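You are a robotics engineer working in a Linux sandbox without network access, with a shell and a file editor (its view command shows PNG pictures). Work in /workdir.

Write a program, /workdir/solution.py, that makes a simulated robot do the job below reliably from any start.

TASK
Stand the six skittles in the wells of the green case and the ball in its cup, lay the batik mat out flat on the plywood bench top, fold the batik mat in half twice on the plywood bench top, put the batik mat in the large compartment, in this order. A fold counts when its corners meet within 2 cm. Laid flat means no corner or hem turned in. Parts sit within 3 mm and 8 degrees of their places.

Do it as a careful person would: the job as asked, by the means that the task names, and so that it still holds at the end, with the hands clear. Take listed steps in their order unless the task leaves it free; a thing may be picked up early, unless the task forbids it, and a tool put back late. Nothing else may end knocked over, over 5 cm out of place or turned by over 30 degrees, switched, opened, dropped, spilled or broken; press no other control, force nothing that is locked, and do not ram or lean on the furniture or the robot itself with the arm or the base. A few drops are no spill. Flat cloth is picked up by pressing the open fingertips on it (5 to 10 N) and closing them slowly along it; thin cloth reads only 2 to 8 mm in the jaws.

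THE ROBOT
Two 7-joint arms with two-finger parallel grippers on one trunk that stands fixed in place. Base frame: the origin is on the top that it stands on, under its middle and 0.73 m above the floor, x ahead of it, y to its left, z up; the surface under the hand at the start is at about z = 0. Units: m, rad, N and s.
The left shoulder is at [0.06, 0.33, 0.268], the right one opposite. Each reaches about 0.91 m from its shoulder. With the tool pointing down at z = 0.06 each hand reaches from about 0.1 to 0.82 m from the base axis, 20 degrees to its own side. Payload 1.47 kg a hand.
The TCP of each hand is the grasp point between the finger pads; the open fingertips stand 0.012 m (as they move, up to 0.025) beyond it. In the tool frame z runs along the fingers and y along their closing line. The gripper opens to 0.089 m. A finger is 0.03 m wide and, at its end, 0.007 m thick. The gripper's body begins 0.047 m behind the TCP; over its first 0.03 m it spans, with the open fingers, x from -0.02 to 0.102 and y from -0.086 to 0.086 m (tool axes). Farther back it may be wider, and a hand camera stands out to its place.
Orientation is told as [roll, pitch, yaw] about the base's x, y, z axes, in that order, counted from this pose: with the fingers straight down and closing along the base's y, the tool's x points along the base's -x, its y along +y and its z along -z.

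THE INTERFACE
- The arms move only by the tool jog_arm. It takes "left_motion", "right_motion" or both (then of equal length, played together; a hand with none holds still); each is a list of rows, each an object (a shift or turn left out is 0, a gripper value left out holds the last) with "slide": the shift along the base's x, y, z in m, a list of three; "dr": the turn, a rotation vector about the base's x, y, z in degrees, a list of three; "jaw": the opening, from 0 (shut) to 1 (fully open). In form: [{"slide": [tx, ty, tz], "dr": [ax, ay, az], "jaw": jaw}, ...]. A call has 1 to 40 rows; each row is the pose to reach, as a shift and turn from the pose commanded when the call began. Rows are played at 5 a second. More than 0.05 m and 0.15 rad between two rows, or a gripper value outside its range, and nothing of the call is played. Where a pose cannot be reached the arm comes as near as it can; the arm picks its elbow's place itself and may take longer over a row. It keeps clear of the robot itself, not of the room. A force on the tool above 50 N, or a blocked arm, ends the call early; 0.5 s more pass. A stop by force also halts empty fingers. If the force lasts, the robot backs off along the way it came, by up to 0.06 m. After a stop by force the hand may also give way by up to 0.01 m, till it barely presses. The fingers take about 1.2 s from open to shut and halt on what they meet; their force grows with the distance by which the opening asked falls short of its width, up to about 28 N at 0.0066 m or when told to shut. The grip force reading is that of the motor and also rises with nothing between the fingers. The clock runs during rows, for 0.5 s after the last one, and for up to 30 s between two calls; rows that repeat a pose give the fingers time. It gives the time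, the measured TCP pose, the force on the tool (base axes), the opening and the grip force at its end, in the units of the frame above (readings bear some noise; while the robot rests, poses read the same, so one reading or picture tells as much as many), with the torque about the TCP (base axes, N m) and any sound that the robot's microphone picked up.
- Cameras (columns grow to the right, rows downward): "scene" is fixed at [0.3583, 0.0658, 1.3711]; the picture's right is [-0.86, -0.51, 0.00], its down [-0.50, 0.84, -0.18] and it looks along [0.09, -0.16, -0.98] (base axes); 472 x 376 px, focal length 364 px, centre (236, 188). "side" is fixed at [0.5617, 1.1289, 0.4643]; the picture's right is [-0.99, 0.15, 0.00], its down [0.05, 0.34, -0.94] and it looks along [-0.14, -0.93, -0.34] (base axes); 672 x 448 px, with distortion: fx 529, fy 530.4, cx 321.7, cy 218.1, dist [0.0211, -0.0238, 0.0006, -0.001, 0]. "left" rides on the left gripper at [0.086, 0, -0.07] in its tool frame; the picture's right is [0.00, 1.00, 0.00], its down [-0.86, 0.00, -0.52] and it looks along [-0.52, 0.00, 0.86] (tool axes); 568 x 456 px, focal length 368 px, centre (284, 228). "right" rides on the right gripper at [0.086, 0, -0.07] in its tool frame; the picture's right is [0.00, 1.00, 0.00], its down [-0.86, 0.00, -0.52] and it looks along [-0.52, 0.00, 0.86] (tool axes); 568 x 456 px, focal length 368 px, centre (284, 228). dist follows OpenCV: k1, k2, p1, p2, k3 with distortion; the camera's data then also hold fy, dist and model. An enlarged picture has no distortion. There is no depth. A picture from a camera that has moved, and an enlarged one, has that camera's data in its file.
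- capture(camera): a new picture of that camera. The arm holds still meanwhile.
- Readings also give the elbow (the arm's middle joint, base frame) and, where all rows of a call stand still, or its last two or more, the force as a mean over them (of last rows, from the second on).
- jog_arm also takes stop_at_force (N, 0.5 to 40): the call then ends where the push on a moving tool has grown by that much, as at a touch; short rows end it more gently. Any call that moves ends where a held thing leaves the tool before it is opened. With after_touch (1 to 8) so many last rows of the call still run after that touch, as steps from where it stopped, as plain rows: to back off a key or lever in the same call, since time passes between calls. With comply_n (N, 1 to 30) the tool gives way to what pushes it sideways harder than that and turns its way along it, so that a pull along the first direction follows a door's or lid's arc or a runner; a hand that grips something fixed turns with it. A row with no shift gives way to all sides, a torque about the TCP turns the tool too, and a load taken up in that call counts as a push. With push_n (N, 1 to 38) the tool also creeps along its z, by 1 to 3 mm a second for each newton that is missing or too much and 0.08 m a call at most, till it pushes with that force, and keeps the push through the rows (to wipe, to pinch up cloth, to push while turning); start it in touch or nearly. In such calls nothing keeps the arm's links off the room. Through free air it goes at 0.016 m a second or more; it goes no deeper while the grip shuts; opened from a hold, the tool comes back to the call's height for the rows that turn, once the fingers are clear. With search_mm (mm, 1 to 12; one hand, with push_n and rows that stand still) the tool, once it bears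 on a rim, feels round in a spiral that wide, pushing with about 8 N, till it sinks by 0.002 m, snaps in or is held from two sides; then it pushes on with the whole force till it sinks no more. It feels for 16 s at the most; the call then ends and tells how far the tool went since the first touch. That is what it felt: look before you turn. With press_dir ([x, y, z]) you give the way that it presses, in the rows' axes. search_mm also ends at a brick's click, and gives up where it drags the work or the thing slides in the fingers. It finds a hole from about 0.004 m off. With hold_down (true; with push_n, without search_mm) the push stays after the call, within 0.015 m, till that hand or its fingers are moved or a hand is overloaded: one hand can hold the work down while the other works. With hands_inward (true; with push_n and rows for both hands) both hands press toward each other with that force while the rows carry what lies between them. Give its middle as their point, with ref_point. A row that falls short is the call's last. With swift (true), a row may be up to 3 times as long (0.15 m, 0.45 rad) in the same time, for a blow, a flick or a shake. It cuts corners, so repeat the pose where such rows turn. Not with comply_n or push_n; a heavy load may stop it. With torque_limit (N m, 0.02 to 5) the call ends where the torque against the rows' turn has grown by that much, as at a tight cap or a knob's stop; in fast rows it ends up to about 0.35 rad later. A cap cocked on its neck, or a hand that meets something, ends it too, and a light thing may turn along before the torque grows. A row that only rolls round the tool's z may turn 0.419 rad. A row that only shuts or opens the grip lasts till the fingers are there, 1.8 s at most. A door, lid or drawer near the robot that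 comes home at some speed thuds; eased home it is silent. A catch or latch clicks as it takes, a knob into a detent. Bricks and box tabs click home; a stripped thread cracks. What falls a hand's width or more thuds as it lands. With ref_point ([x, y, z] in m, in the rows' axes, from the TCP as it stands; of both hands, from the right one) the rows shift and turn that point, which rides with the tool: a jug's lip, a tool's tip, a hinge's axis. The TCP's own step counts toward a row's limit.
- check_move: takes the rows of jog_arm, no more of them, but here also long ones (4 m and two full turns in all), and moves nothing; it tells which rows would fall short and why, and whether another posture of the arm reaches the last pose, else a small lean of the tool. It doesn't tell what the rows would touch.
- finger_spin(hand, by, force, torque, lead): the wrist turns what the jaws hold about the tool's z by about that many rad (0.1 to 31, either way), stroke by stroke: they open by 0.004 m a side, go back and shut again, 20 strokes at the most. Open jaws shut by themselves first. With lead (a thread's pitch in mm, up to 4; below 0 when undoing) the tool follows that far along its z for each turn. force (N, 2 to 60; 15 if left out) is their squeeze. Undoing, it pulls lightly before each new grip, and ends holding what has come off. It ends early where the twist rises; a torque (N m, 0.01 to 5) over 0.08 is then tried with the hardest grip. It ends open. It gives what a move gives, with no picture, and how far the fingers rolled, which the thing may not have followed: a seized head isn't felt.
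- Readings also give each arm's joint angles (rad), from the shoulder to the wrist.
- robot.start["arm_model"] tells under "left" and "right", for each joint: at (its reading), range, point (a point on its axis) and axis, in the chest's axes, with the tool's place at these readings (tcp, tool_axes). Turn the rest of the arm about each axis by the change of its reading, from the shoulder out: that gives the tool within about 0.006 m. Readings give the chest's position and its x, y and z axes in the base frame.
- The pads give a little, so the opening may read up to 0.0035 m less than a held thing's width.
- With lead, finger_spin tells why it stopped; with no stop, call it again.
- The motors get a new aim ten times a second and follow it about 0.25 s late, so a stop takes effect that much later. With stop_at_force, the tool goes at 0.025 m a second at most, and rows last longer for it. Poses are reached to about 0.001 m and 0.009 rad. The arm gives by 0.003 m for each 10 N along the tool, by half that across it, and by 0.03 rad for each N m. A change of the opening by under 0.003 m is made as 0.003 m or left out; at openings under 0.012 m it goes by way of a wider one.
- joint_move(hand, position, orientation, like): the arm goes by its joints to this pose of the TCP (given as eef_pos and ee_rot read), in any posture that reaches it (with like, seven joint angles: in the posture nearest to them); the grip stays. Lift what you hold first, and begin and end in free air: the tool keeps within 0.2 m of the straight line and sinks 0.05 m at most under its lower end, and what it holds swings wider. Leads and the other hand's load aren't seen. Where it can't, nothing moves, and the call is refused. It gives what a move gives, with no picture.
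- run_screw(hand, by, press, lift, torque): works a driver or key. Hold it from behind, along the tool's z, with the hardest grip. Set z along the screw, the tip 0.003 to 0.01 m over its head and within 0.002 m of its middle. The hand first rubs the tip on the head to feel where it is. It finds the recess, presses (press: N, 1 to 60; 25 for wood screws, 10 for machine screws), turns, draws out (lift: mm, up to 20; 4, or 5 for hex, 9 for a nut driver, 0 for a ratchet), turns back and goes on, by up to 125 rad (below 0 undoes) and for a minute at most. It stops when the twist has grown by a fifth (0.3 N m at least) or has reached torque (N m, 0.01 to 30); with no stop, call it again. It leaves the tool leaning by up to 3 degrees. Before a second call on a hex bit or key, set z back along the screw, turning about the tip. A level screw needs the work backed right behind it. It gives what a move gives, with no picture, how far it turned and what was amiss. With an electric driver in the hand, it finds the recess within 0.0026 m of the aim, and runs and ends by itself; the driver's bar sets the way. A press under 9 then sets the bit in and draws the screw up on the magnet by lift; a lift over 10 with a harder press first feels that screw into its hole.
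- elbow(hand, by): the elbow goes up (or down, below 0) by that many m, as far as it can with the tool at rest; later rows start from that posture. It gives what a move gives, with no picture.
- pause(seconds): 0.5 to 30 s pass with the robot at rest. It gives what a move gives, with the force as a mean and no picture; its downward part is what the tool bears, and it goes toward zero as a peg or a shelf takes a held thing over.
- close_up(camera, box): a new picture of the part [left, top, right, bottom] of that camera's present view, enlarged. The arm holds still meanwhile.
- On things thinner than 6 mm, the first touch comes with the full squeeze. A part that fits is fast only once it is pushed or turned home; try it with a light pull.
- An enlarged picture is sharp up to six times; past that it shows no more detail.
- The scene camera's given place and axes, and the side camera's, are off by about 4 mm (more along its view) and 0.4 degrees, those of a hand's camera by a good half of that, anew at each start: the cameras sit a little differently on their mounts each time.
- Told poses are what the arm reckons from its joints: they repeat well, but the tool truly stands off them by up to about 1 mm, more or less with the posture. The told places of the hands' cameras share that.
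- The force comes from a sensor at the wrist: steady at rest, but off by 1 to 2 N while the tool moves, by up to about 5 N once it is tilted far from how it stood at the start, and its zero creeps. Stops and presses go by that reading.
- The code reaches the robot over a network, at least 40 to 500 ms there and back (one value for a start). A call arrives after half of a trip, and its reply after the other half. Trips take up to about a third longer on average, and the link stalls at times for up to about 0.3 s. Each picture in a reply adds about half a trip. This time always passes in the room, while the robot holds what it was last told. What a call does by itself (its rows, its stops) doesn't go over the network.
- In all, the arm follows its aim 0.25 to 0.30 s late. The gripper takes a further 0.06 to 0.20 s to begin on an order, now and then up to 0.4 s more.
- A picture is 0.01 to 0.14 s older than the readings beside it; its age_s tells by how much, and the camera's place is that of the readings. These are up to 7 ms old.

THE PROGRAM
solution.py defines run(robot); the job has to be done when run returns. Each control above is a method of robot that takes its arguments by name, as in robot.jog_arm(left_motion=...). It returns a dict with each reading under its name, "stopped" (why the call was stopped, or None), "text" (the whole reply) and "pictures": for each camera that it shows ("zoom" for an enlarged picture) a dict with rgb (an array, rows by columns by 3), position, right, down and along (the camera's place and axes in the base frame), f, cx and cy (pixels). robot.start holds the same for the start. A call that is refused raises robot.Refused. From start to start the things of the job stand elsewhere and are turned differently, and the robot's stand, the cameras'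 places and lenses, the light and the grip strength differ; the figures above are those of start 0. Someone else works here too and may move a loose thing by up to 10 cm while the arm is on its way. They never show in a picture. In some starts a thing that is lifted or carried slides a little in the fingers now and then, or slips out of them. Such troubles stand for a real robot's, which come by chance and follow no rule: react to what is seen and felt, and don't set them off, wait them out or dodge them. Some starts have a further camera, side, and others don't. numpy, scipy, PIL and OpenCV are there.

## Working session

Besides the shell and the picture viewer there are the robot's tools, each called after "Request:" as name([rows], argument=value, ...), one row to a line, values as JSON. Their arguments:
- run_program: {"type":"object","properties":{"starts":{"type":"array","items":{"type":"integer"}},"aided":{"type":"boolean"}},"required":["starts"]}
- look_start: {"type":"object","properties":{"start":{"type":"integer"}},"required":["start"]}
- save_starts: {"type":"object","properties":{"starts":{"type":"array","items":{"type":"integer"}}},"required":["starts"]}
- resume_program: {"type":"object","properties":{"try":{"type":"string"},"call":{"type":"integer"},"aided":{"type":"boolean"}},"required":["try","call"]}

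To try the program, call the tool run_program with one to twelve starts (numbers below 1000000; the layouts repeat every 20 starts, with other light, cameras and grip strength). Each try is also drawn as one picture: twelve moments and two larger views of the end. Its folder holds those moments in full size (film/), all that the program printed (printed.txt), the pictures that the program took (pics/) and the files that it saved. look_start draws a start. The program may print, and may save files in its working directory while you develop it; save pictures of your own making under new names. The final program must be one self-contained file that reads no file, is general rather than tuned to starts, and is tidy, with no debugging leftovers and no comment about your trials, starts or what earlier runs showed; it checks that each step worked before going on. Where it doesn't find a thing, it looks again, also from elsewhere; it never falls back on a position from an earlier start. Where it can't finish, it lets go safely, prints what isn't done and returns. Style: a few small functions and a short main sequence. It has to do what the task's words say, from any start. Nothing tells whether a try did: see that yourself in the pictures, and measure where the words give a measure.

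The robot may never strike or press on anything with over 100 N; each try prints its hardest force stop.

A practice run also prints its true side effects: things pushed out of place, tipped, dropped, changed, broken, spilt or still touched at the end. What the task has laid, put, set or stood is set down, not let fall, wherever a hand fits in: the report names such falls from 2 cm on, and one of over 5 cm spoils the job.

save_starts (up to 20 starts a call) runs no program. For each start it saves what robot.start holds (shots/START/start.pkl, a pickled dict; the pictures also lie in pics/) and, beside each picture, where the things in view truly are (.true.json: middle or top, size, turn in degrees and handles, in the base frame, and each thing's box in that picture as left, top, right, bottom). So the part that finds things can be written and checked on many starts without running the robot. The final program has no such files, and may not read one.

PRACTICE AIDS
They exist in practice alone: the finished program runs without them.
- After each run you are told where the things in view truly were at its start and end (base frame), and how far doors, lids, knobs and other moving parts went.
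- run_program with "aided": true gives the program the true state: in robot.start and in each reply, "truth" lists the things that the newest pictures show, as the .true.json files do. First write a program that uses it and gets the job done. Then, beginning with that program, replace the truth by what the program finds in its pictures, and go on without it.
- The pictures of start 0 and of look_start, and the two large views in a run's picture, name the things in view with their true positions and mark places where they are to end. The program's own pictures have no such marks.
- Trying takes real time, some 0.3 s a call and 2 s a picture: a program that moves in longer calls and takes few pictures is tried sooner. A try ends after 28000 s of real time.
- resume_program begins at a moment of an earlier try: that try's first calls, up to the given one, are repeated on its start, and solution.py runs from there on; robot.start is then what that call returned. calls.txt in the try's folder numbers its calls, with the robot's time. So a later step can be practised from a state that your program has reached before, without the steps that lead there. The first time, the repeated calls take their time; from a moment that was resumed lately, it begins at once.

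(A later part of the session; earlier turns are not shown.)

```bash
cd /workdir/dev; ls; wc -l parts/*; cat parts/a_head.py parts/b_arm.py
```

```text
base0.py
casefit.npy
devlib.py
dry.py
dry1.py
ed.py
fitcase.py
kin0.py
last.sh
lg.sh
lib1.py
log.txt
m1.png
m2.png
main_all.py
main_cloth.py
main_flat.py
main_kit.py
main_unfold.py
main_x1.py
main_x10.py
main_x11.py
main_x12.py
main_x2.py
main_x3.py
main_x4.py
main_x5.py
main_x6.py
main_x7.py
main_x8.py
main_x9.py
mk.sh
mont.py
o0.txt
o1.txt
parts
parts_old
pics.py
rect.py
seq.py
t.py
t1.py
t2.py
t3.py
t4.py
t5.py
x.py
xlib.py
   75 parts/a_head.py
  261 parts/b_arm.py
   87 parts/c_view.py
   61 parts/d_bench.py
  145 parts/e_caseview.py
  191 parts/f_kit.py
  190 parts/m_matview.py
  203 parts/n_cloth.py
  129 parts/o_spread.py
   52 parts/p_fold.py
   62 parts/z_dev.py
 1456 total
import cv2
import numpy as np
from scipy import ndimage, optimize
from scipy.spatial.transform import Rotation

HANDS = ("left", "right")
SIDE = {"left": 1, "right": -1}
OTHER = {"left": "right", "right": "left"}
UP = np.array([0.0, 0.0, 1.0])
RIGHT_ANGLE = np.pi / 2
FINGERS_DOWN = np.diag([-1.0, 1.0, -1.0])
FULL_OPENING = 0.0888
FINGERTIP = 0.0245                    # how far the nearly shut fingers reach beyond the TCP
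WALL_Y = -0.465                       # the right arm stays on this side of the wall
POLE = np.array([-0.1, 0.0])          # the pole between the arms, at the height of the elbows
SAFE_Z = 0.19                         # a TCP at this height passes over everything on the bench
PARKING = {"left": (0.38, 0.48, 0.48), "right": (0.5, -0.35, 0.64)}


class Trouble(Exception):
    """A step did not work out."""


# ---------------------------------------------------------------- geometry

def unit(v):
    return np.asarray(v, float) / max(np.linalg.norm(v), 1e-12)


def heading(angle):
    return np.array([np.cos(angle), np.sin(angle)])


def bearing(v):
    return np.arctan2(v[1], v[0])


def left_of(v):
    return np.array([-v[1], v[0]])


def wrap(angle):
    return (angle + np.pi) % (2 * np.pi) - np.pi


def at(xy, z):
    return np.array([xy[0], xy[1], z])


def gap(a, b):
    return float(np.linalg.norm(np.asarray(a) - b))


def turn(vector):
    return cv2.Rodrigues(np.asarray(vector, float))[0]


def turn_between(a, b):
    return Rotation.from_matrix(b @ a.T).as_rotvec()


def tool(camera_side, lean=0.0, toward=0.0):
    """Tool axes: the camera on the given bearing, the fingers leaning toward a bearing."""
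    return turn(at(-lean * left_of(heading(toward)), 0)) @ turn(UP * (camera_side + np.pi)) @ FINGERS_DOWN


def between(a, b, step, twist=0.13):
    """How many rows it takes from pose a to pose b."""
    return max(1, int(np.ceil(max(gap(a[0], b[0]) / step, np.linalg.norm(turn_between(a[1], b[1])) / twist))))


def line(a, b, rows):
    spin = turn_between(a[1], b[1])
    return [(a[0] + (b[0] - a[0]) * t, turn(spin * t) @ a[1]) for t in np.arange(1, rows + 1) / rows]



# ---------------------------------------------------------------- the arms

class Arm:
    """Kinematics of one arm, to foresee its posture along a move."""

    def __init__(self, start, hand):
        model, chest = start["arm_model"][hand], np.array(start["chest position"])
        self.zero, self.range = np.array(model["at"]), np.array(model["range"])
        self.points, self.axes = model["point"] + chest, np.array([unit(a) for a in model["axis"]])
        self.tcp, self.tool_axes = model["tcp"] + chest, np.array(model["tool_axes"]).T
        self.shoulder = self.points[0]
        self.swivels = (0.65, 0.85, 0.45, 1.05, 0.25) if hand == "right" else (0.0, 0.3, -0.3)

    def outward(self, p):
        return bearing(p[:2] - self.shoulder[:2])

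    def twist(self, p, camera_side):
        """How far the wrist is turned from the middle of its range with the camera on this bearing."""
        return wrap(camera_side - self.outward(p) + self.swivels[0])

    def radius(self, p):
        return np.linalg.norm(np.asarray(p)[..., :2] - self.shoulder[:2], axis=-1)

    def leaning(self, place, axes):
        """A pose with the tool leaning outward as far as the arm needs to reach it."""
        for lean in np.radians(np.arange(0, 61, 3)):
            leant = turn(at(-lean * left_of(heading(self.outward(place))), 0)) @ axes
            if gap(place - 0.25 * leant[:, 2], self.shoulder) < 0.705:
                break
        return place, leant

    def forward(self, q):
        rot, shift, points, axes = np.eye(3), np.zeros(3), np.zeros((7, 3)), np.zeros((7, 3))
        for i in range(7):
            points[i], axes[i] = rot @ self.points[i] + shift, rot @ self.axes[i]
            step = turn(axes[i] * (q[i] - self.zero[i]))
            rot, shift = step @ rot, step @ (shift - points[i]) + points[i]
        return rot @ self.tcp + shift, rot @ self.tool_axes, points, axes

    def solve(self, q, pose, swivel=None):
        """The joint angles nearest to q for a pose, with the elbow swung left by swivel; or None."""
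        q = np.array(q, float)
        for _ in range(40):
            p, rot, points, axes = self.forward(q)
            error = np.r_[pose[0] - p, turn_between(rot, pose[1])]
            jacobian = np.vstack([np.cross(axes, p - points).T, axes.T])
            if swivel is not None:
                reach, upper = unit(points[4] - points[0]), points[3] - points[0]
                side = unit(np.cross(UP, reach))
                error = np.r_[error, np.linalg.norm(np.cross(reach, upper)) * np.sin(swivel) - side @ upper]
                jacobian = np.vstack([jacobian, np.r_[np.cross(axes[:3], points[3] - points[:3]) @ side, np.zeros(4)]])
            if np.abs(error[:6]).max() < 3e-4 and np.abs(error).max() < 3e-3:
                return q
            change = jacobian.T @ np.linalg.solve(jacobian @ jacobian.T + 1e-4 * np.eye(len(error)), error)
            q += change * min(1.0, 0.4 / np.abs(change).max())
        return None

    def swivel(self, q):
        """How far the elbow is swung to the left of its highest place."""
        points = self.forward(q)[2]
        reach, upper = unit(points[4] - points[0]), points[3] - points[0]
        side = unit(np.cross(UP, reach))
        return np.arctan2(side @ upper, np.cross(reach, side) @ upper)

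    def strayed(self, q):
        """Whether the right elbow has drifted toward the wall or the pole."""
        swivel = self.swivel(q)
        return self.swivels[0] and (swivel < 0.35 or swivel > 0.7 and gap(self.forward(q)[2][3, :2], POLE) < 0.17)

    def tucked(self, q):
        """The posture with a strayed elbow swung back, else q itself."""
        if self.strayed(q):
            better = self.solve(q, self.forward(q)[:2], 0.7 if self.swivel(q) < 0.5 else 0.45)
            if self.sound(better):
                return better
        return q

    def clearance(self, q):
        """How far the arm's links stay from the wall, the pole and the things on the bench."""
        _, _, points, axes = self.forward(q)
        knuckle = points[4] + axes[4] * ((points[3] - points[4]) @ axes[4])
        widest = min(min(points[3, 1], knuckle[1]) - 0.07 * axes[3, 1], points[4, 1] - 0.05 * axes[5, 1]) - 0.055
        return min(widest - WALL_Y, points[3, 2] - 0.2, gap(points[3, :2], POLE) - 0.14)

    def sound(self, q, margin=0.0):
        if q is None or q[3] < 0.6 or min((q - self.range[:, 0]).min(), (self.range[:, 1] - q).min()) < 0.08:
            return False
        return self.clearance(q) > margin

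    def follow(self, q, poses, margin=0.0):
        """The posture after the arm has followed these poses from q, or None if it can't."""
        for pose in poses:
            q = self.solve(self.tucked(q), pose)
            if not self.sound(q, margin):
                return None
        return q

    def rows_till_tuck(self, q, poses):
        """How many of these poses the arm can follow before its elbow needs seeing to."""
        for rows, pose in enumerate(poses, 1):
            q = self.solve(q, pose)
            if q is None or self.strayed(q):
                return rows
        return len(poses)

    def postures(self, pose, now):
        """Sound elbow-up postures for a pose, the preferred ones first."""
        wrist = pose[0] - 0.25 * pose[1][:, 2]
        if gap(wrist, self.shoulder) > 0.73:
            return
        seed = np.array([np.sign(self.axes[0, 2]) * self.outward(wrist), 0.1, 0, 1.8, 0, 1.25, 0])
        _, rot, _, axes = self.forward(seed)
        seed[6] = np.arctan2(np.cross(rot[:, 0], pose[1][:, 0]) @ axes[6], rot[:, 0] @ pose[1][:, 0])
        for swivel in self.swivels:
            q = self.solve(seed, pose, swivel)
            if q is not None:
                twins = [np.r_[wrap(t[:3]), t[3:6], wrap(t[6])] for t in (q, np.r_[q[0] + np.pi, -q[1], q[2] + np.pi, q[3:]])]
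                yield from sorted(filter(self.sound, twins), key=lambda t: gap(t, now))

    def posture(self, pose, now, then=()):
        """A posture for a pose that is safely reached from `now` and lets the poses in `then` follow, or None."""
        least = min(self.clearance(now), 0) - 0.002
        safe = [q for q in self.postures(pose, now)
                if all(self.clearance(now + t * (q - now)) > least for t in np.linspace(0, 1, 12))]
        return next((q for margin in (0.02, 0) for q in safe if self.follow(q, then, margin) is not None), None)


class Rig:
    """The robot: its latest readings, checked moves and pictures."""

    def __init__(self, robot):
        self.robot, self.now = robot, robot.start
        self.arms = {hand: Arm(robot.start, hand) for hand in HANDS}
        self.scene = robot.start["pictures"]["scene"]
        self.errors = {"scene": np.zeros(3), **{hand: sideways_error(robot.start["pictures"][hand]) for hand in HANDS}}

    def pose(self, hand):
        return (np.array(self.now[hand + "_eef_pos"]),
                Rotation.from_euler("xyz", self.now[hand + "_ee_rot"]).as_matrix() @ FINGERS_DOWN)

    def place(self, hand):
        return self.pose(hand)[0]

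    def joints(self, hand):
        return np.array(self.now[hand + "_joint angles"])

    def opening(self, hand):
        return self.now[hand + "_opening"]

    def order(self, name, **arguments):
        try:
            reply = getattr(self.robot, name)(**arguments)
        except self.robot.Refused as refusal:
            raise Trouble(f"{name} was refused: {refusal}")
        if "left_eef_pos" in reply:
            self.now = reply
        return reply

    def picture(self, camera):
        return remount(self.order("capture", camera=camera)["pictures"][camera], self.errors[camera])

    def close_up(self, place, radius):
        """An enlarged scene picture of a round patch of the bench."""
        size = np.array(self.scene["rgb"].shape[1::-1])
        rim = project(self.scene, [at(place + radius * heading(a), 0) for a in np.arange(0, 6.28, 0.5)])
        half = size / 2 * min(1.0, (np.ptp(rim, axis=0) / size).max())
        middle = np.clip((rim.min(0) + rim.max(0)) / 2, half, size - half)
        box = np.r_[middle - half, middle + half].round().astype(int).tolist()
        return remount(self.order("close_up", camera="scene", box=box)["pictures"]["zoom"], self.errors["scene"])

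    def jaws(self, widths, rows=1, rest=0, shifts=None, **options):
        """Take the fingers to {hand: opening}, and the hands along by {hand: shift}, in even steps; then rest."""
        motions = {}
        for hand, width in widths.items():
            now, shift = self.opening(hand), shifts[hand] if shifts else np.zeros(3)
            motions[hand + "_motion"] = [
                {"jaw": float(np.clip((now + t * (width - now)) / FULL_OPENING, 0, 1)), "slide": (t * shift).tolist()}
                for t in np.minimum(np.arange(1, rows + rest + 1) / rows, 1)]
        return not self.order("jog_arm", **motions, **options)["stopped"]

    def tuck(self, hand):
        """Swing a strayed elbow back, with the tool at rest."""
        arm, q = self.arms[hand], self.joints(hand)
        rise = arm.forward(arm.tucked(q))[2][3, 2] - arm.forward(q)[2][3, 2]
        if abs(rise) > 0.01 and arm.swivel(q) > 0.08:
            self.order("elbow", hand=hand, by=float(rise))

    def swing(self, hand, pose, then=()):
        """Go by the joints through free air, into a posture that suits the poses that come next."""
        q = self.arms[hand].posture(pose, self.joints(hand), then)
        if q is None:
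            raise Trouble(f"the {hand} hand can't reach {np.round(pose[0], 2)}")
        angles = Rotation.from_matrix(pose[1] @ FINGERS_DOWN).as_euler("xyz")
        self.order("joint_move", hand=hand, position=pose[0].tolist(), orientation=angles.tolist(), like=q.tolist())
        if gap(self.place(hand), pose[0]) > 0.01:
            raise Trouble(f"the {hand} hand was held up on its way")

    def paths(self, waypoints, step):
        """One pose a row for each hand, along straight lines through waypoints {hand: (place, axes)}."""
        here = {hand: self.pose(hand) for hand in HANDS if any(hand in w for w in waypoints)}
        paths = {hand: [] for hand in here}
        for waypoint in waypoints:
            goal = {hand: tuple(old if new is None else np.array(new, float)
                                for old, new in zip(here[hand], waypoint.get(hand, (None, None)))) for hand in here}
            rows = max(between(here[hand], goal[hand], step) for hand in here)
            for hand in here:
                paths[hand] += line(here[hand], goal[hand], rows)
            here = goal
        return paths

    def move(self, *waypoints, step=0.04, width=None, **options):
        """Move along straight lines; tells whether the hands got there unstopped."""
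        paths = self.paths(waypoints, step)
        for hand, path in paths.items():
            low = self.place(hand)[2] < 0.09
            if self.arms[hand].follow(self.joints(hand), path, -0.01 * low) is None:
                if low:
                    raise Trouble(f"the {hand} arm can't follow its path")
                self.swing(hand, self.pose(hand), path)
        while any(paths.values()):
            for hand in paths:
                self.tuck(hand)
            rows = min(self.arms[hand].rows_till_tuck(self.joints(hand), path[:40]) for hand, path in paths.items())
            motions = {}
            for hand, path in paths.items():
                place, axes = self.pose(hand)
                motions[hand + "_motion"] = [
                    {"slide": (p - place).tolist(), "dr": np.degrees(turn_between(axes, rot)).tolist(),
                     **({} if width is None else {"jaw": min(1.0, width / FULL_OPENING)})} for p, rot in path[:rows]]
            reply = self.order("jog_arm", **motions, **options)
            if reply["stopped"] or any(gap(self.place(hand), path[rows - 1][0]) > 0.008 for hand, path in paths.items()):
                return False
            paths = {hand: path[rows:] for hand, path in paths.items()}
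        return True

    def go(self, *waypoints, **options):
        """A move that must not be stopped."""
        if not self.move(*waypoints, **options):
            raise Trouble(f"a move ended early ({self.now.get('stopped') or 'it fell short'})")

    def rise(self, hands, z):
        low = {hand: self.arms[hand].leaning(at(self.place(hand), z), self.pose(hand)[1])
               for hand in hands if self.place(hand)[2] < z - 0.01}
        if low:
            self.go(low)

    def travel(self, goals, then=None, width=None):
        """Take empty hands over everything on the bench to {hand: (place, axes)}, ready for the poses in `then`."""
        self.rise(goals, SAFE_Z)
        for hand, (place, axes) in goals.items():
            over = self.arms[hand].leaning(at(place, SAFE_Z), axes) if place[2] < SAFE_Z else (place, axes)
            self.swing(hand, over, [(place, axes), *(then or {}).get(hand, [])])
        if width is not None or any(place[2] < SAFE_Z for place, _ in goals.values()):
            self.go(goals, width=width)

    def park(self, *hands):
        """Hold the hands high and to the sides, out of the scene camera's way."""
        goals = {hand: (np.array(PARKING[hand]), tool(0.0, 1.1)) for hand in hands}
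        self.travel({hand: goal for hand, goal in goals.items() if gap(self.place(hand), goal[0]) > 0.02})
```

```bash
cd /workdir/dev; cat parts/c_view.py parts/d_bench.py parts/e_caseview.py
```

```text
# ---------------------------------------------------------------- pictures

def project(picture, points):
    d = np.asarray(points) - picture["position"]
    depth = np.maximum(d @ picture["along"], 1e-3)
    return np.stack([picture["cx"] - 0.5 + picture["f"] * (d @ picture["right"]) / depth,
                     picture["cy"] - 0.5 + picture["f"] * (d @ picture["down"]) / depth], -1)


def sight(picture, pixels):
    """The rays through pixels, not of unit length."""
    pixels = np.asarray(pixels, float) + 0.5 - (picture["cx"], picture["cy"])
    return picture["along"] + (pixels[..., :1] * picture["right"] + pixels[..., 1:] * picture["down"]) / picture["f"]


def on_level(picture, pixels, z):
    rays = sight(picture, pixels)
    return picture["position"][:2] + rays[..., :2] * (z - picture["position"][2]) / np.minimum(rays[..., 2:], -1e-3)


def remount(picture, error):
    """A picture with its camera shifted along its own axes."""
    return dict(picture, position=picture["position"] + error @ [picture["right"], picture["down"], picture["along"]])


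def sideways_error(picture):
    """How far a hand's camera sits to the side of its told place, from the mirror line of the fingers."""
    light = picture["rgb"].max(-1).astype(np.float32)
    dark = np.clip(2 - light[int(0.68 * len(light)):] / (0.3 * np.median(light)), 0, 1)
    edges = np.gradient(cv2.GaussianBlur(dark, (0, 0), 1), axis=1)
    shift = min(range(-50, 51), key=lambda s: (edges * np.roll(edges[:, ::-1], s, 1)).sum())
    return np.array([-0.125 * shift / 2 / picture["f"], 0, 0])


def climb(score, start, steps):
    """The nearby parameters with the highest score."""
    simplex = np.vstack([np.zeros(len(start)), np.eye(len(start))])
    best = optimize.minimize(lambda x: -score(start + x * steps), simplex[0], method="Nelder-Mead",
                             options={"initial_simplex": simplex, "xatol": 0.03, "adaptive": len(start) > 4})
    return start + best.x * steps


def sample(image, pixels):
    pixels = np.asarray(pixels)
    return ndimage.map_coordinates(image, [pixels[..., 1], pixels[..., 0]], order=1, cval=np.nan)


def disc(radius):
    return cv2.getStructuringElement(cv2.MORPH_ELLIPSE, (2 * int(radius) + 1,) * 2)


def tints(picture):
    """Blue over red and blue over green as logarithms, both zero on the plywood; and the brightness."""
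    smooth = cv2.GaussianBlur(picture["rgb"].astype(np.float32), (0, 0), 0.7)
    log = np.log(smooth + 6)
    u, v, light = log[..., 2] - log[..., 0], log[..., 2] - log[..., 1], smooth.max(-1)
    rows, columns = np.indices(u.shape)
    x, y = np.moveaxis(on_level(picture, np.stack([columns, rows], -1), 0.0), -1, 0)
    warm = (x > 0.1) & (x < 1.0) & (abs(y) < 0.35) & (u < -0.2) & (u > -1.1) & (v < -0.1) & (v > u) & (light > 45)
    if warm.sum() < 500:
        return u + 0.55, v + 0.36, light
    counts, edges = np.histogram(u[warm], 36, (-1.1, -0.2))
    wood = warm & (abs(u - edges[counts.argmax()] - 0.0125) < 0.05)
    return u - np.median(u[wood]), v - np.median(v[wood]), light


class Plan:
    """A picture redrawn as a map of a level plane: columns run along x, rows along y."""

    def __init__(self, picture, middle, half, z=0.002, cell=0.001):
        self.cell, self.origin = cell, np.asarray(middle[:2]) - half
        steps = np.arange(int(2 * half / cell)) * cell
        x, y = np.meshgrid(self.origin[0] + steps, self.origin[1] + steps)
        self.pixels = project(picture, np.stack([x, y, np.full_like(x, z)], -1)).astype(np.float32)
        self.u, self.v, self.light = (self.redraw(image) for image in tints(picture))
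        self.seen = self.light > 0

    def redraw(self, image):
        return cv2.remap(image.astype(np.float32), self.pixels, None, cv2.INTER_LINEAR)

    def places(self, cells):
        return self.origin + np.asarray(cells) * self.cell

    def read(self, image, places):
        return sample(image.astype(np.float32, copy=False), (np.asarray(places) - self.origin) / self.cell)


# ---------------------------------------------------------------- the bench

class Bench(Plan):
    """The free part of the bench top, from the scene camera."""

    def __init__(self, rig, picture):
        super().__init__(picture, (0.5, 0.0), 0.7, z=0.005, cell=0.004)
        self.arms = rig.arms
        wood = ((abs(self.u) < 0.12) & (abs(self.v) < 0.1) & (self.light > 30)).astype(np.uint8)
        wood = cv2.morphologyEx(wood, cv2.MORPH_OPEN, disc(5))
        x, y = np.moveaxis(self.places(np.indices(wood.shape)[::-1].transpose(1, 2, 0)), -1, 0)
        free = cv2.fillConvexPoly(np.zeros_like(wood), cv2.convexHull(cv2.findNonZero(wood)), 1)
        free &= (x > 0.125) & (y > WALL_Y) & (y < rig.arms["left"].shoulder[1] + 0.04)
        coloured = ((self.u > 0.25) & (self.v < 0.33 * self.u) & (self.light > 20)).astype(np.uint8)
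        for blob in cv2.findContours(cv2.morphologyEx(coloured, cv2.MORPH_OPEN, disc(2)),
                                     cv2.RETR_EXTERNAL, cv2.CHAIN_APPROX_SIMPLE)[0]:
            cv2.fillConvexPoly(free, cv2.convexHull(blob), 0)
        self.room = ndimage.distance_transform_edt(free) * self.cell

    def room_at(self, places):
        return np.nan_to_num(self.read(self.room, np.atleast_2d(places)))

    def site(self, cover, grips, angles):
        """The frame (origin, ahead) with most room for the points in cover and easy reach to those in grips.

        The first of the angles is preferred."""
        x, y, angle = (g.ravel() for g in np.meshgrid(np.arange(0.2, 0.65, 0.01), np.arange(-0.35, 0.25, 0.01),
                                                      np.radians(angles)))
        origin, ahead = np.c_[x, y], heading(angle).T
        margin = np.full(len(x), 0.06)
        for a, b in cover:
            margin = np.minimum(margin, self.room_at(origin + a * ahead + b * left_of(ahead.T).T) - 0.02)
        for hand, points in grips.items():
            for a, b in points:
                place = origin + a * ahead + b * left_of(ahead.T).T
                own, other = (self.arms[h].radius(place) for h in (hand, OTHER[hand]))
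                margin = np.minimum.reduce([margin, own - 0.25, 0.69 - own, other - 0.3, place[:, 1] - WALL_Y - 0.11])
        best = np.argmax(margin - 0.02 * abs(angle - np.radians(angles[0])))
        log("site", origin[best], np.degrees(angle[best]), "margin", margin[best])
        return Frame(origin[best], ahead[best])


class Frame:
    """A place and a direction on the bench."""

    def __init__(self, origin, ahead):
        self.origin, self.ahead, self.left = np.asarray(origin, float), unit(ahead), left_of(unit(ahead))

    def __call__(self, ahead, left):
        return self.origin + ahead * self.ahead + left * self.left

    def local(self, points):
        return (np.asarray(points) - self.origin) @ np.c_[self.ahead, self.left]

    def world(self, points):
        """Points in space, given as ahead, left and height."""
        return np.c_[self.origin + points[:, :2] @ [self.ahead, self.left], points[:, 2]]

    def moved(self, change):
        return Frame(self.origin + change[:2], heading(bearing(self.ahead) + change[2]))


# ---------------------------------------------------------------- seeing the case

FLOOR_Z, WELL_Z, CUP_Z, RIM_Z = 0.004, 0.018, 0.0133, 0.023
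WELLS = np.array([(-0.105, -0.1224), (-0.07, -0.0804), (-0.035, -0.1224), (0, -0.0804), (0.035, -0.1224), (0.07, -0.0804)])
CUP, COMPARTMENT = np.array([0.1063, -0.1183]), np.array([0, 0.049])
HALF_CASE, HALF_COMPARTMENT, DIVIDER = np.array([0.1335, 0.1485]), np.array([0.13, 0.097]), -0.0517
BALL_RADIUS = 0.016
CIRCLE = heading(np.linspace(0, 2 * np.pi, 48, endpoint=False)).T


def rail(a, b):
    return np.linspace(at(a, RIM_Z), at(b, RIM_Z), 60)


def hoop(middle, radius, z):
    return np.c_[middle + radius * CIRCLE, np.full(len(CIRCLE), z)]


CORNERS = HALF_CASE * [(1, 1), (-1, 1), (-1, -1), (1, -1)]
WALLS = np.vstack([*map(rail, CORNERS, np.roll(CORNERS, 1, 0)), rail((-HALF_CASE[0], DIVIDER), (HALF_CASE[0], DIVIDER))])
RIDGES = np.vstack([WALLS, hoop(CUP, 0.0123, CUP_Z), *(hoop(well, 0.0143, WELL_Z) for well in WELLS)])


class Shape:
    """A turned part: its radius at each height over its foot, and where the fingers take it."""

    def __init__(self, heights, radii, grip, depth):
        self.heights = np.arange(0, heights[-1], 0.002)
        self.radii, self.grip = np.interp(self.heights, heights, radii), grip
        self.in_hand = np.array([0, 0, FINGERTIP - depth])

    def skin(self, extra=0.0):
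        return np.vstack([hoop(0, radius + extra, z) for z, radius in zip(self.heights, self.radii)])

    def outline(self, eye, margin):
        """Pairs of points just outside and inside the outline that is seen from eye."""
        outer, inner = self.skin(margin), self.skin(-margin)
        shares = (self.heights - eye[2]) / (outer[:, 2:] - eye[2])
        rays = eye[:2] + shares[..., None] * (outer[:, None, :2] - eye[:2])
        clear = (np.linalg.norm(rays, axis=2) - self.radii).min(1) > 0.8 * margin
        return outer[clear], inner[clear]


SKITTLE = Shape((0, 0.002, 0.032, 0.039, 0.046, 0.052, 0.056, 0.065, 0.071, 0.074),
                (0.0115, 0.012, 0.012, 0.011, 0.0087, 0.0067, 0.006, 0.0083, 0.0075, 0.002), 0.065, 0.011)
BALL = Shape(BALL_RADIUS * (1 - np.cos(np.linspace(0, np.pi, 30))), BALL_RADIUS * np.sin(np.linspace(0, np.pi, 30)), BALL_RADIUS, 0.006)


class CaseView:
    """The case and its parts in one picture."""

    def __init__(self, picture):
        self.picture = picture
        self.scale = picture["f"] / picture["position"][2]
        u, v, light = tints(picture)
        self.green = np.clip((u - v - 0.22) / 0.24, 0, 1) * (v < 0.2)
        self.red = np.clip((v - u - 0.1) / 0.6, 0, 1) * (u < 0)
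        self.warm = np.clip((0.33 - u) / 0.24, 0, 1)
        self.glow = np.maximum(picture["rgb"][..., 0] - 1.05 * picture["rgb"][..., 2], 0)
        shade = np.log(cv2.GaussianBlur(picture["rgb"][..., 1].astype(np.float32), (0, 0), 0.7) + 8)
        shade *= cv2.medianBlur(self.green.astype(np.float32), 3) > 0.4
        self.ridges = np.clip(cv2.morphologyEx(shade, cv2.MORPH_TOPHAT, disc(0.003 * self.scale + 0.5)) / 0.2, 0, 1)

    def soft(self, image, blur):
        return cv2.GaussianBlur(image.astype(np.float32), (0, 0), blur * self.scale)

    def read(self, image, points, error=None):
        return sample(image, project(self.picture if error is None else remount(self.picture, error), points))

    def blobs(self, mask, z):
        """The places and areas of the patches of a mask, the largest first."""
        _, _, stats, middles = cv2.connectedComponentsWithStats(mask.astype(np.uint8))
        order = 1 + np.argsort(-stats[1:, 4])
        return [(on_level(self.picture, middles[i], z), stats[i, 4] / self.scale ** 2) for i in order]

    def rough_case(self):
        """The case's outline as a frame, still turned by any number of right angles; or None."""
        mask = cv2.morphologyEx((self.green > 0.6).astype(np.uint8), cv2.MORPH_OPEN, disc(1))
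        outlines = cv2.findContours(mask, cv2.RETR_EXTERNAL, cv2.CHAIN_APPROX_SIMPLE)[0]
        outline = max(outlines, key=cv2.contourArea, default=None)
        if outline is None or cv2.contourArea(cv2.convexHull(outline)) < 0.04 * self.scale ** 2:
            return None
        middle, _, angle = cv2.minAreaRect(np.float32(on_level(self.picture, outline[:, 0], RIM_Z) * 1000))
        return Frame(np.array(middle) / 1000, heading(np.radians(angle)))

    def fit_case(self, guesses):
        """The case's frame near the best of the guesses, or None if its ridges aren't there."""
        def match(image, case):
            return np.nansum(self.read(image, case.world(RIDGES)))
        image = self.soft(self.ridges, 0.0025)
        shifts = np.arange(-0.016, 0.017, 0.004)
        case = max((guess.moved((x, y, 0)) for guess in guesses for x in shifts for y in shifts), key=lambda c: match(image, c))
        for blur in (0.0025, 0.0008):
            image = self.soft(self.ridges, blur)
            case = case.moved(climb(lambda x: match(image, case.moved(x)), np.zeros(3), blur * np.array([1, 1, 8])))
        ridges, green = (self.read(image, case.world(RIDGES)) for image in (self.ridges, self.green))
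        self.quality = np.nansum(ridges) / max(np.nansum(green), 80)
        return case if self.quality > 0.4 else None

    def fit_part(self, shape, foot, blur=0.003):
        """Where an upright part has its foot, near the given place and at its height; and how well it shows."""
        def contrast(image, place):
            shift = at(place, foot[2])
            return np.nansum(np.maximum(self.read(image, inner + shift) - self.read(image, outer + shift), 0)) / len(inner)
        colour = self.red if shape is BALL else self.warm
        for image, margin in ((self.soft(colour, blur), blur), (self.soft(self.glow, 0.0005), 0.0007)):
            outer, inner = shape.outline(self.picture["position"] - foot, margin)
            foot = at(climb(lambda place: contrast(image, place), foot[:2], margin), foot[2])
        outer, inner = shape.outline(self.picture["position"] - foot, 0.0025)
        return foot, contrast(colour, foot[:2])

    def find_ball(self):
        """Where the ball lies, or None."""
        for place, area in self.blobs(self.red > 0.6, 0.022)[:1]:
            foot, score = self.fit_part(BALL, at(place, FLOOR_Z + 0.002))
            if area > 3e-4 and score > 0.5:
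                return foot[:2]

    def find_skittles(self, case):
        """The feet of the skittles that stand in the case."""
        rim = project(self.picture, case.world(WALLS)).astype(np.int32)
        inside = cv2.fillConvexPoly(np.zeros(self.warm.shape, np.uint8), cv2.convexHull(rim), 1)
        wooden = cv2.morphologyEx((self.red > 0.6).astype(np.uint8), cv2.MORPH_OPEN, disc(0.006 * self.scale)) == 0
        depth = self.soft(ndimage.distance_transform_edt(inside * wooden * (self.warm > 0.5)) / self.scale, 0.002)
        feet = []
        for place, _ in self.blobs((depth > 0.006) & (depth == ndimage.maximum_filter(depth, int(0.03 * self.scale))), 0.03):
            foot, score = self.fit_part(SKITTLE, at(place, FLOOR_Z))
            log("skittle", case.local(foot[:2]), round(score, 2))
            if score > 0.62 and all(gap(foot[:2], other) > 0.02 for other in feet):
                feet.append(foot[:2])
        return feet


def calibrate(views, case):
    """The case's frame and the error in a hand camera's mounting that fit pictures from several sides."""
    x = np.zeros(6)
    for blur in (0.003, 0.0015, 0.0008):
        images = [view.soft(view.ridges, blur) for view in views]
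        def match(x):
            points = case.moved(x[:3]).world(RIDGES)
            return sum(np.nansum(view.read(image, points, x[3:])) for view, image in zip(views, images))
        x = climb(match, x, blur * np.array([1, 1, 5, 1, 1, 1]))
    return case.moved(x[:3]), x[3:]
```

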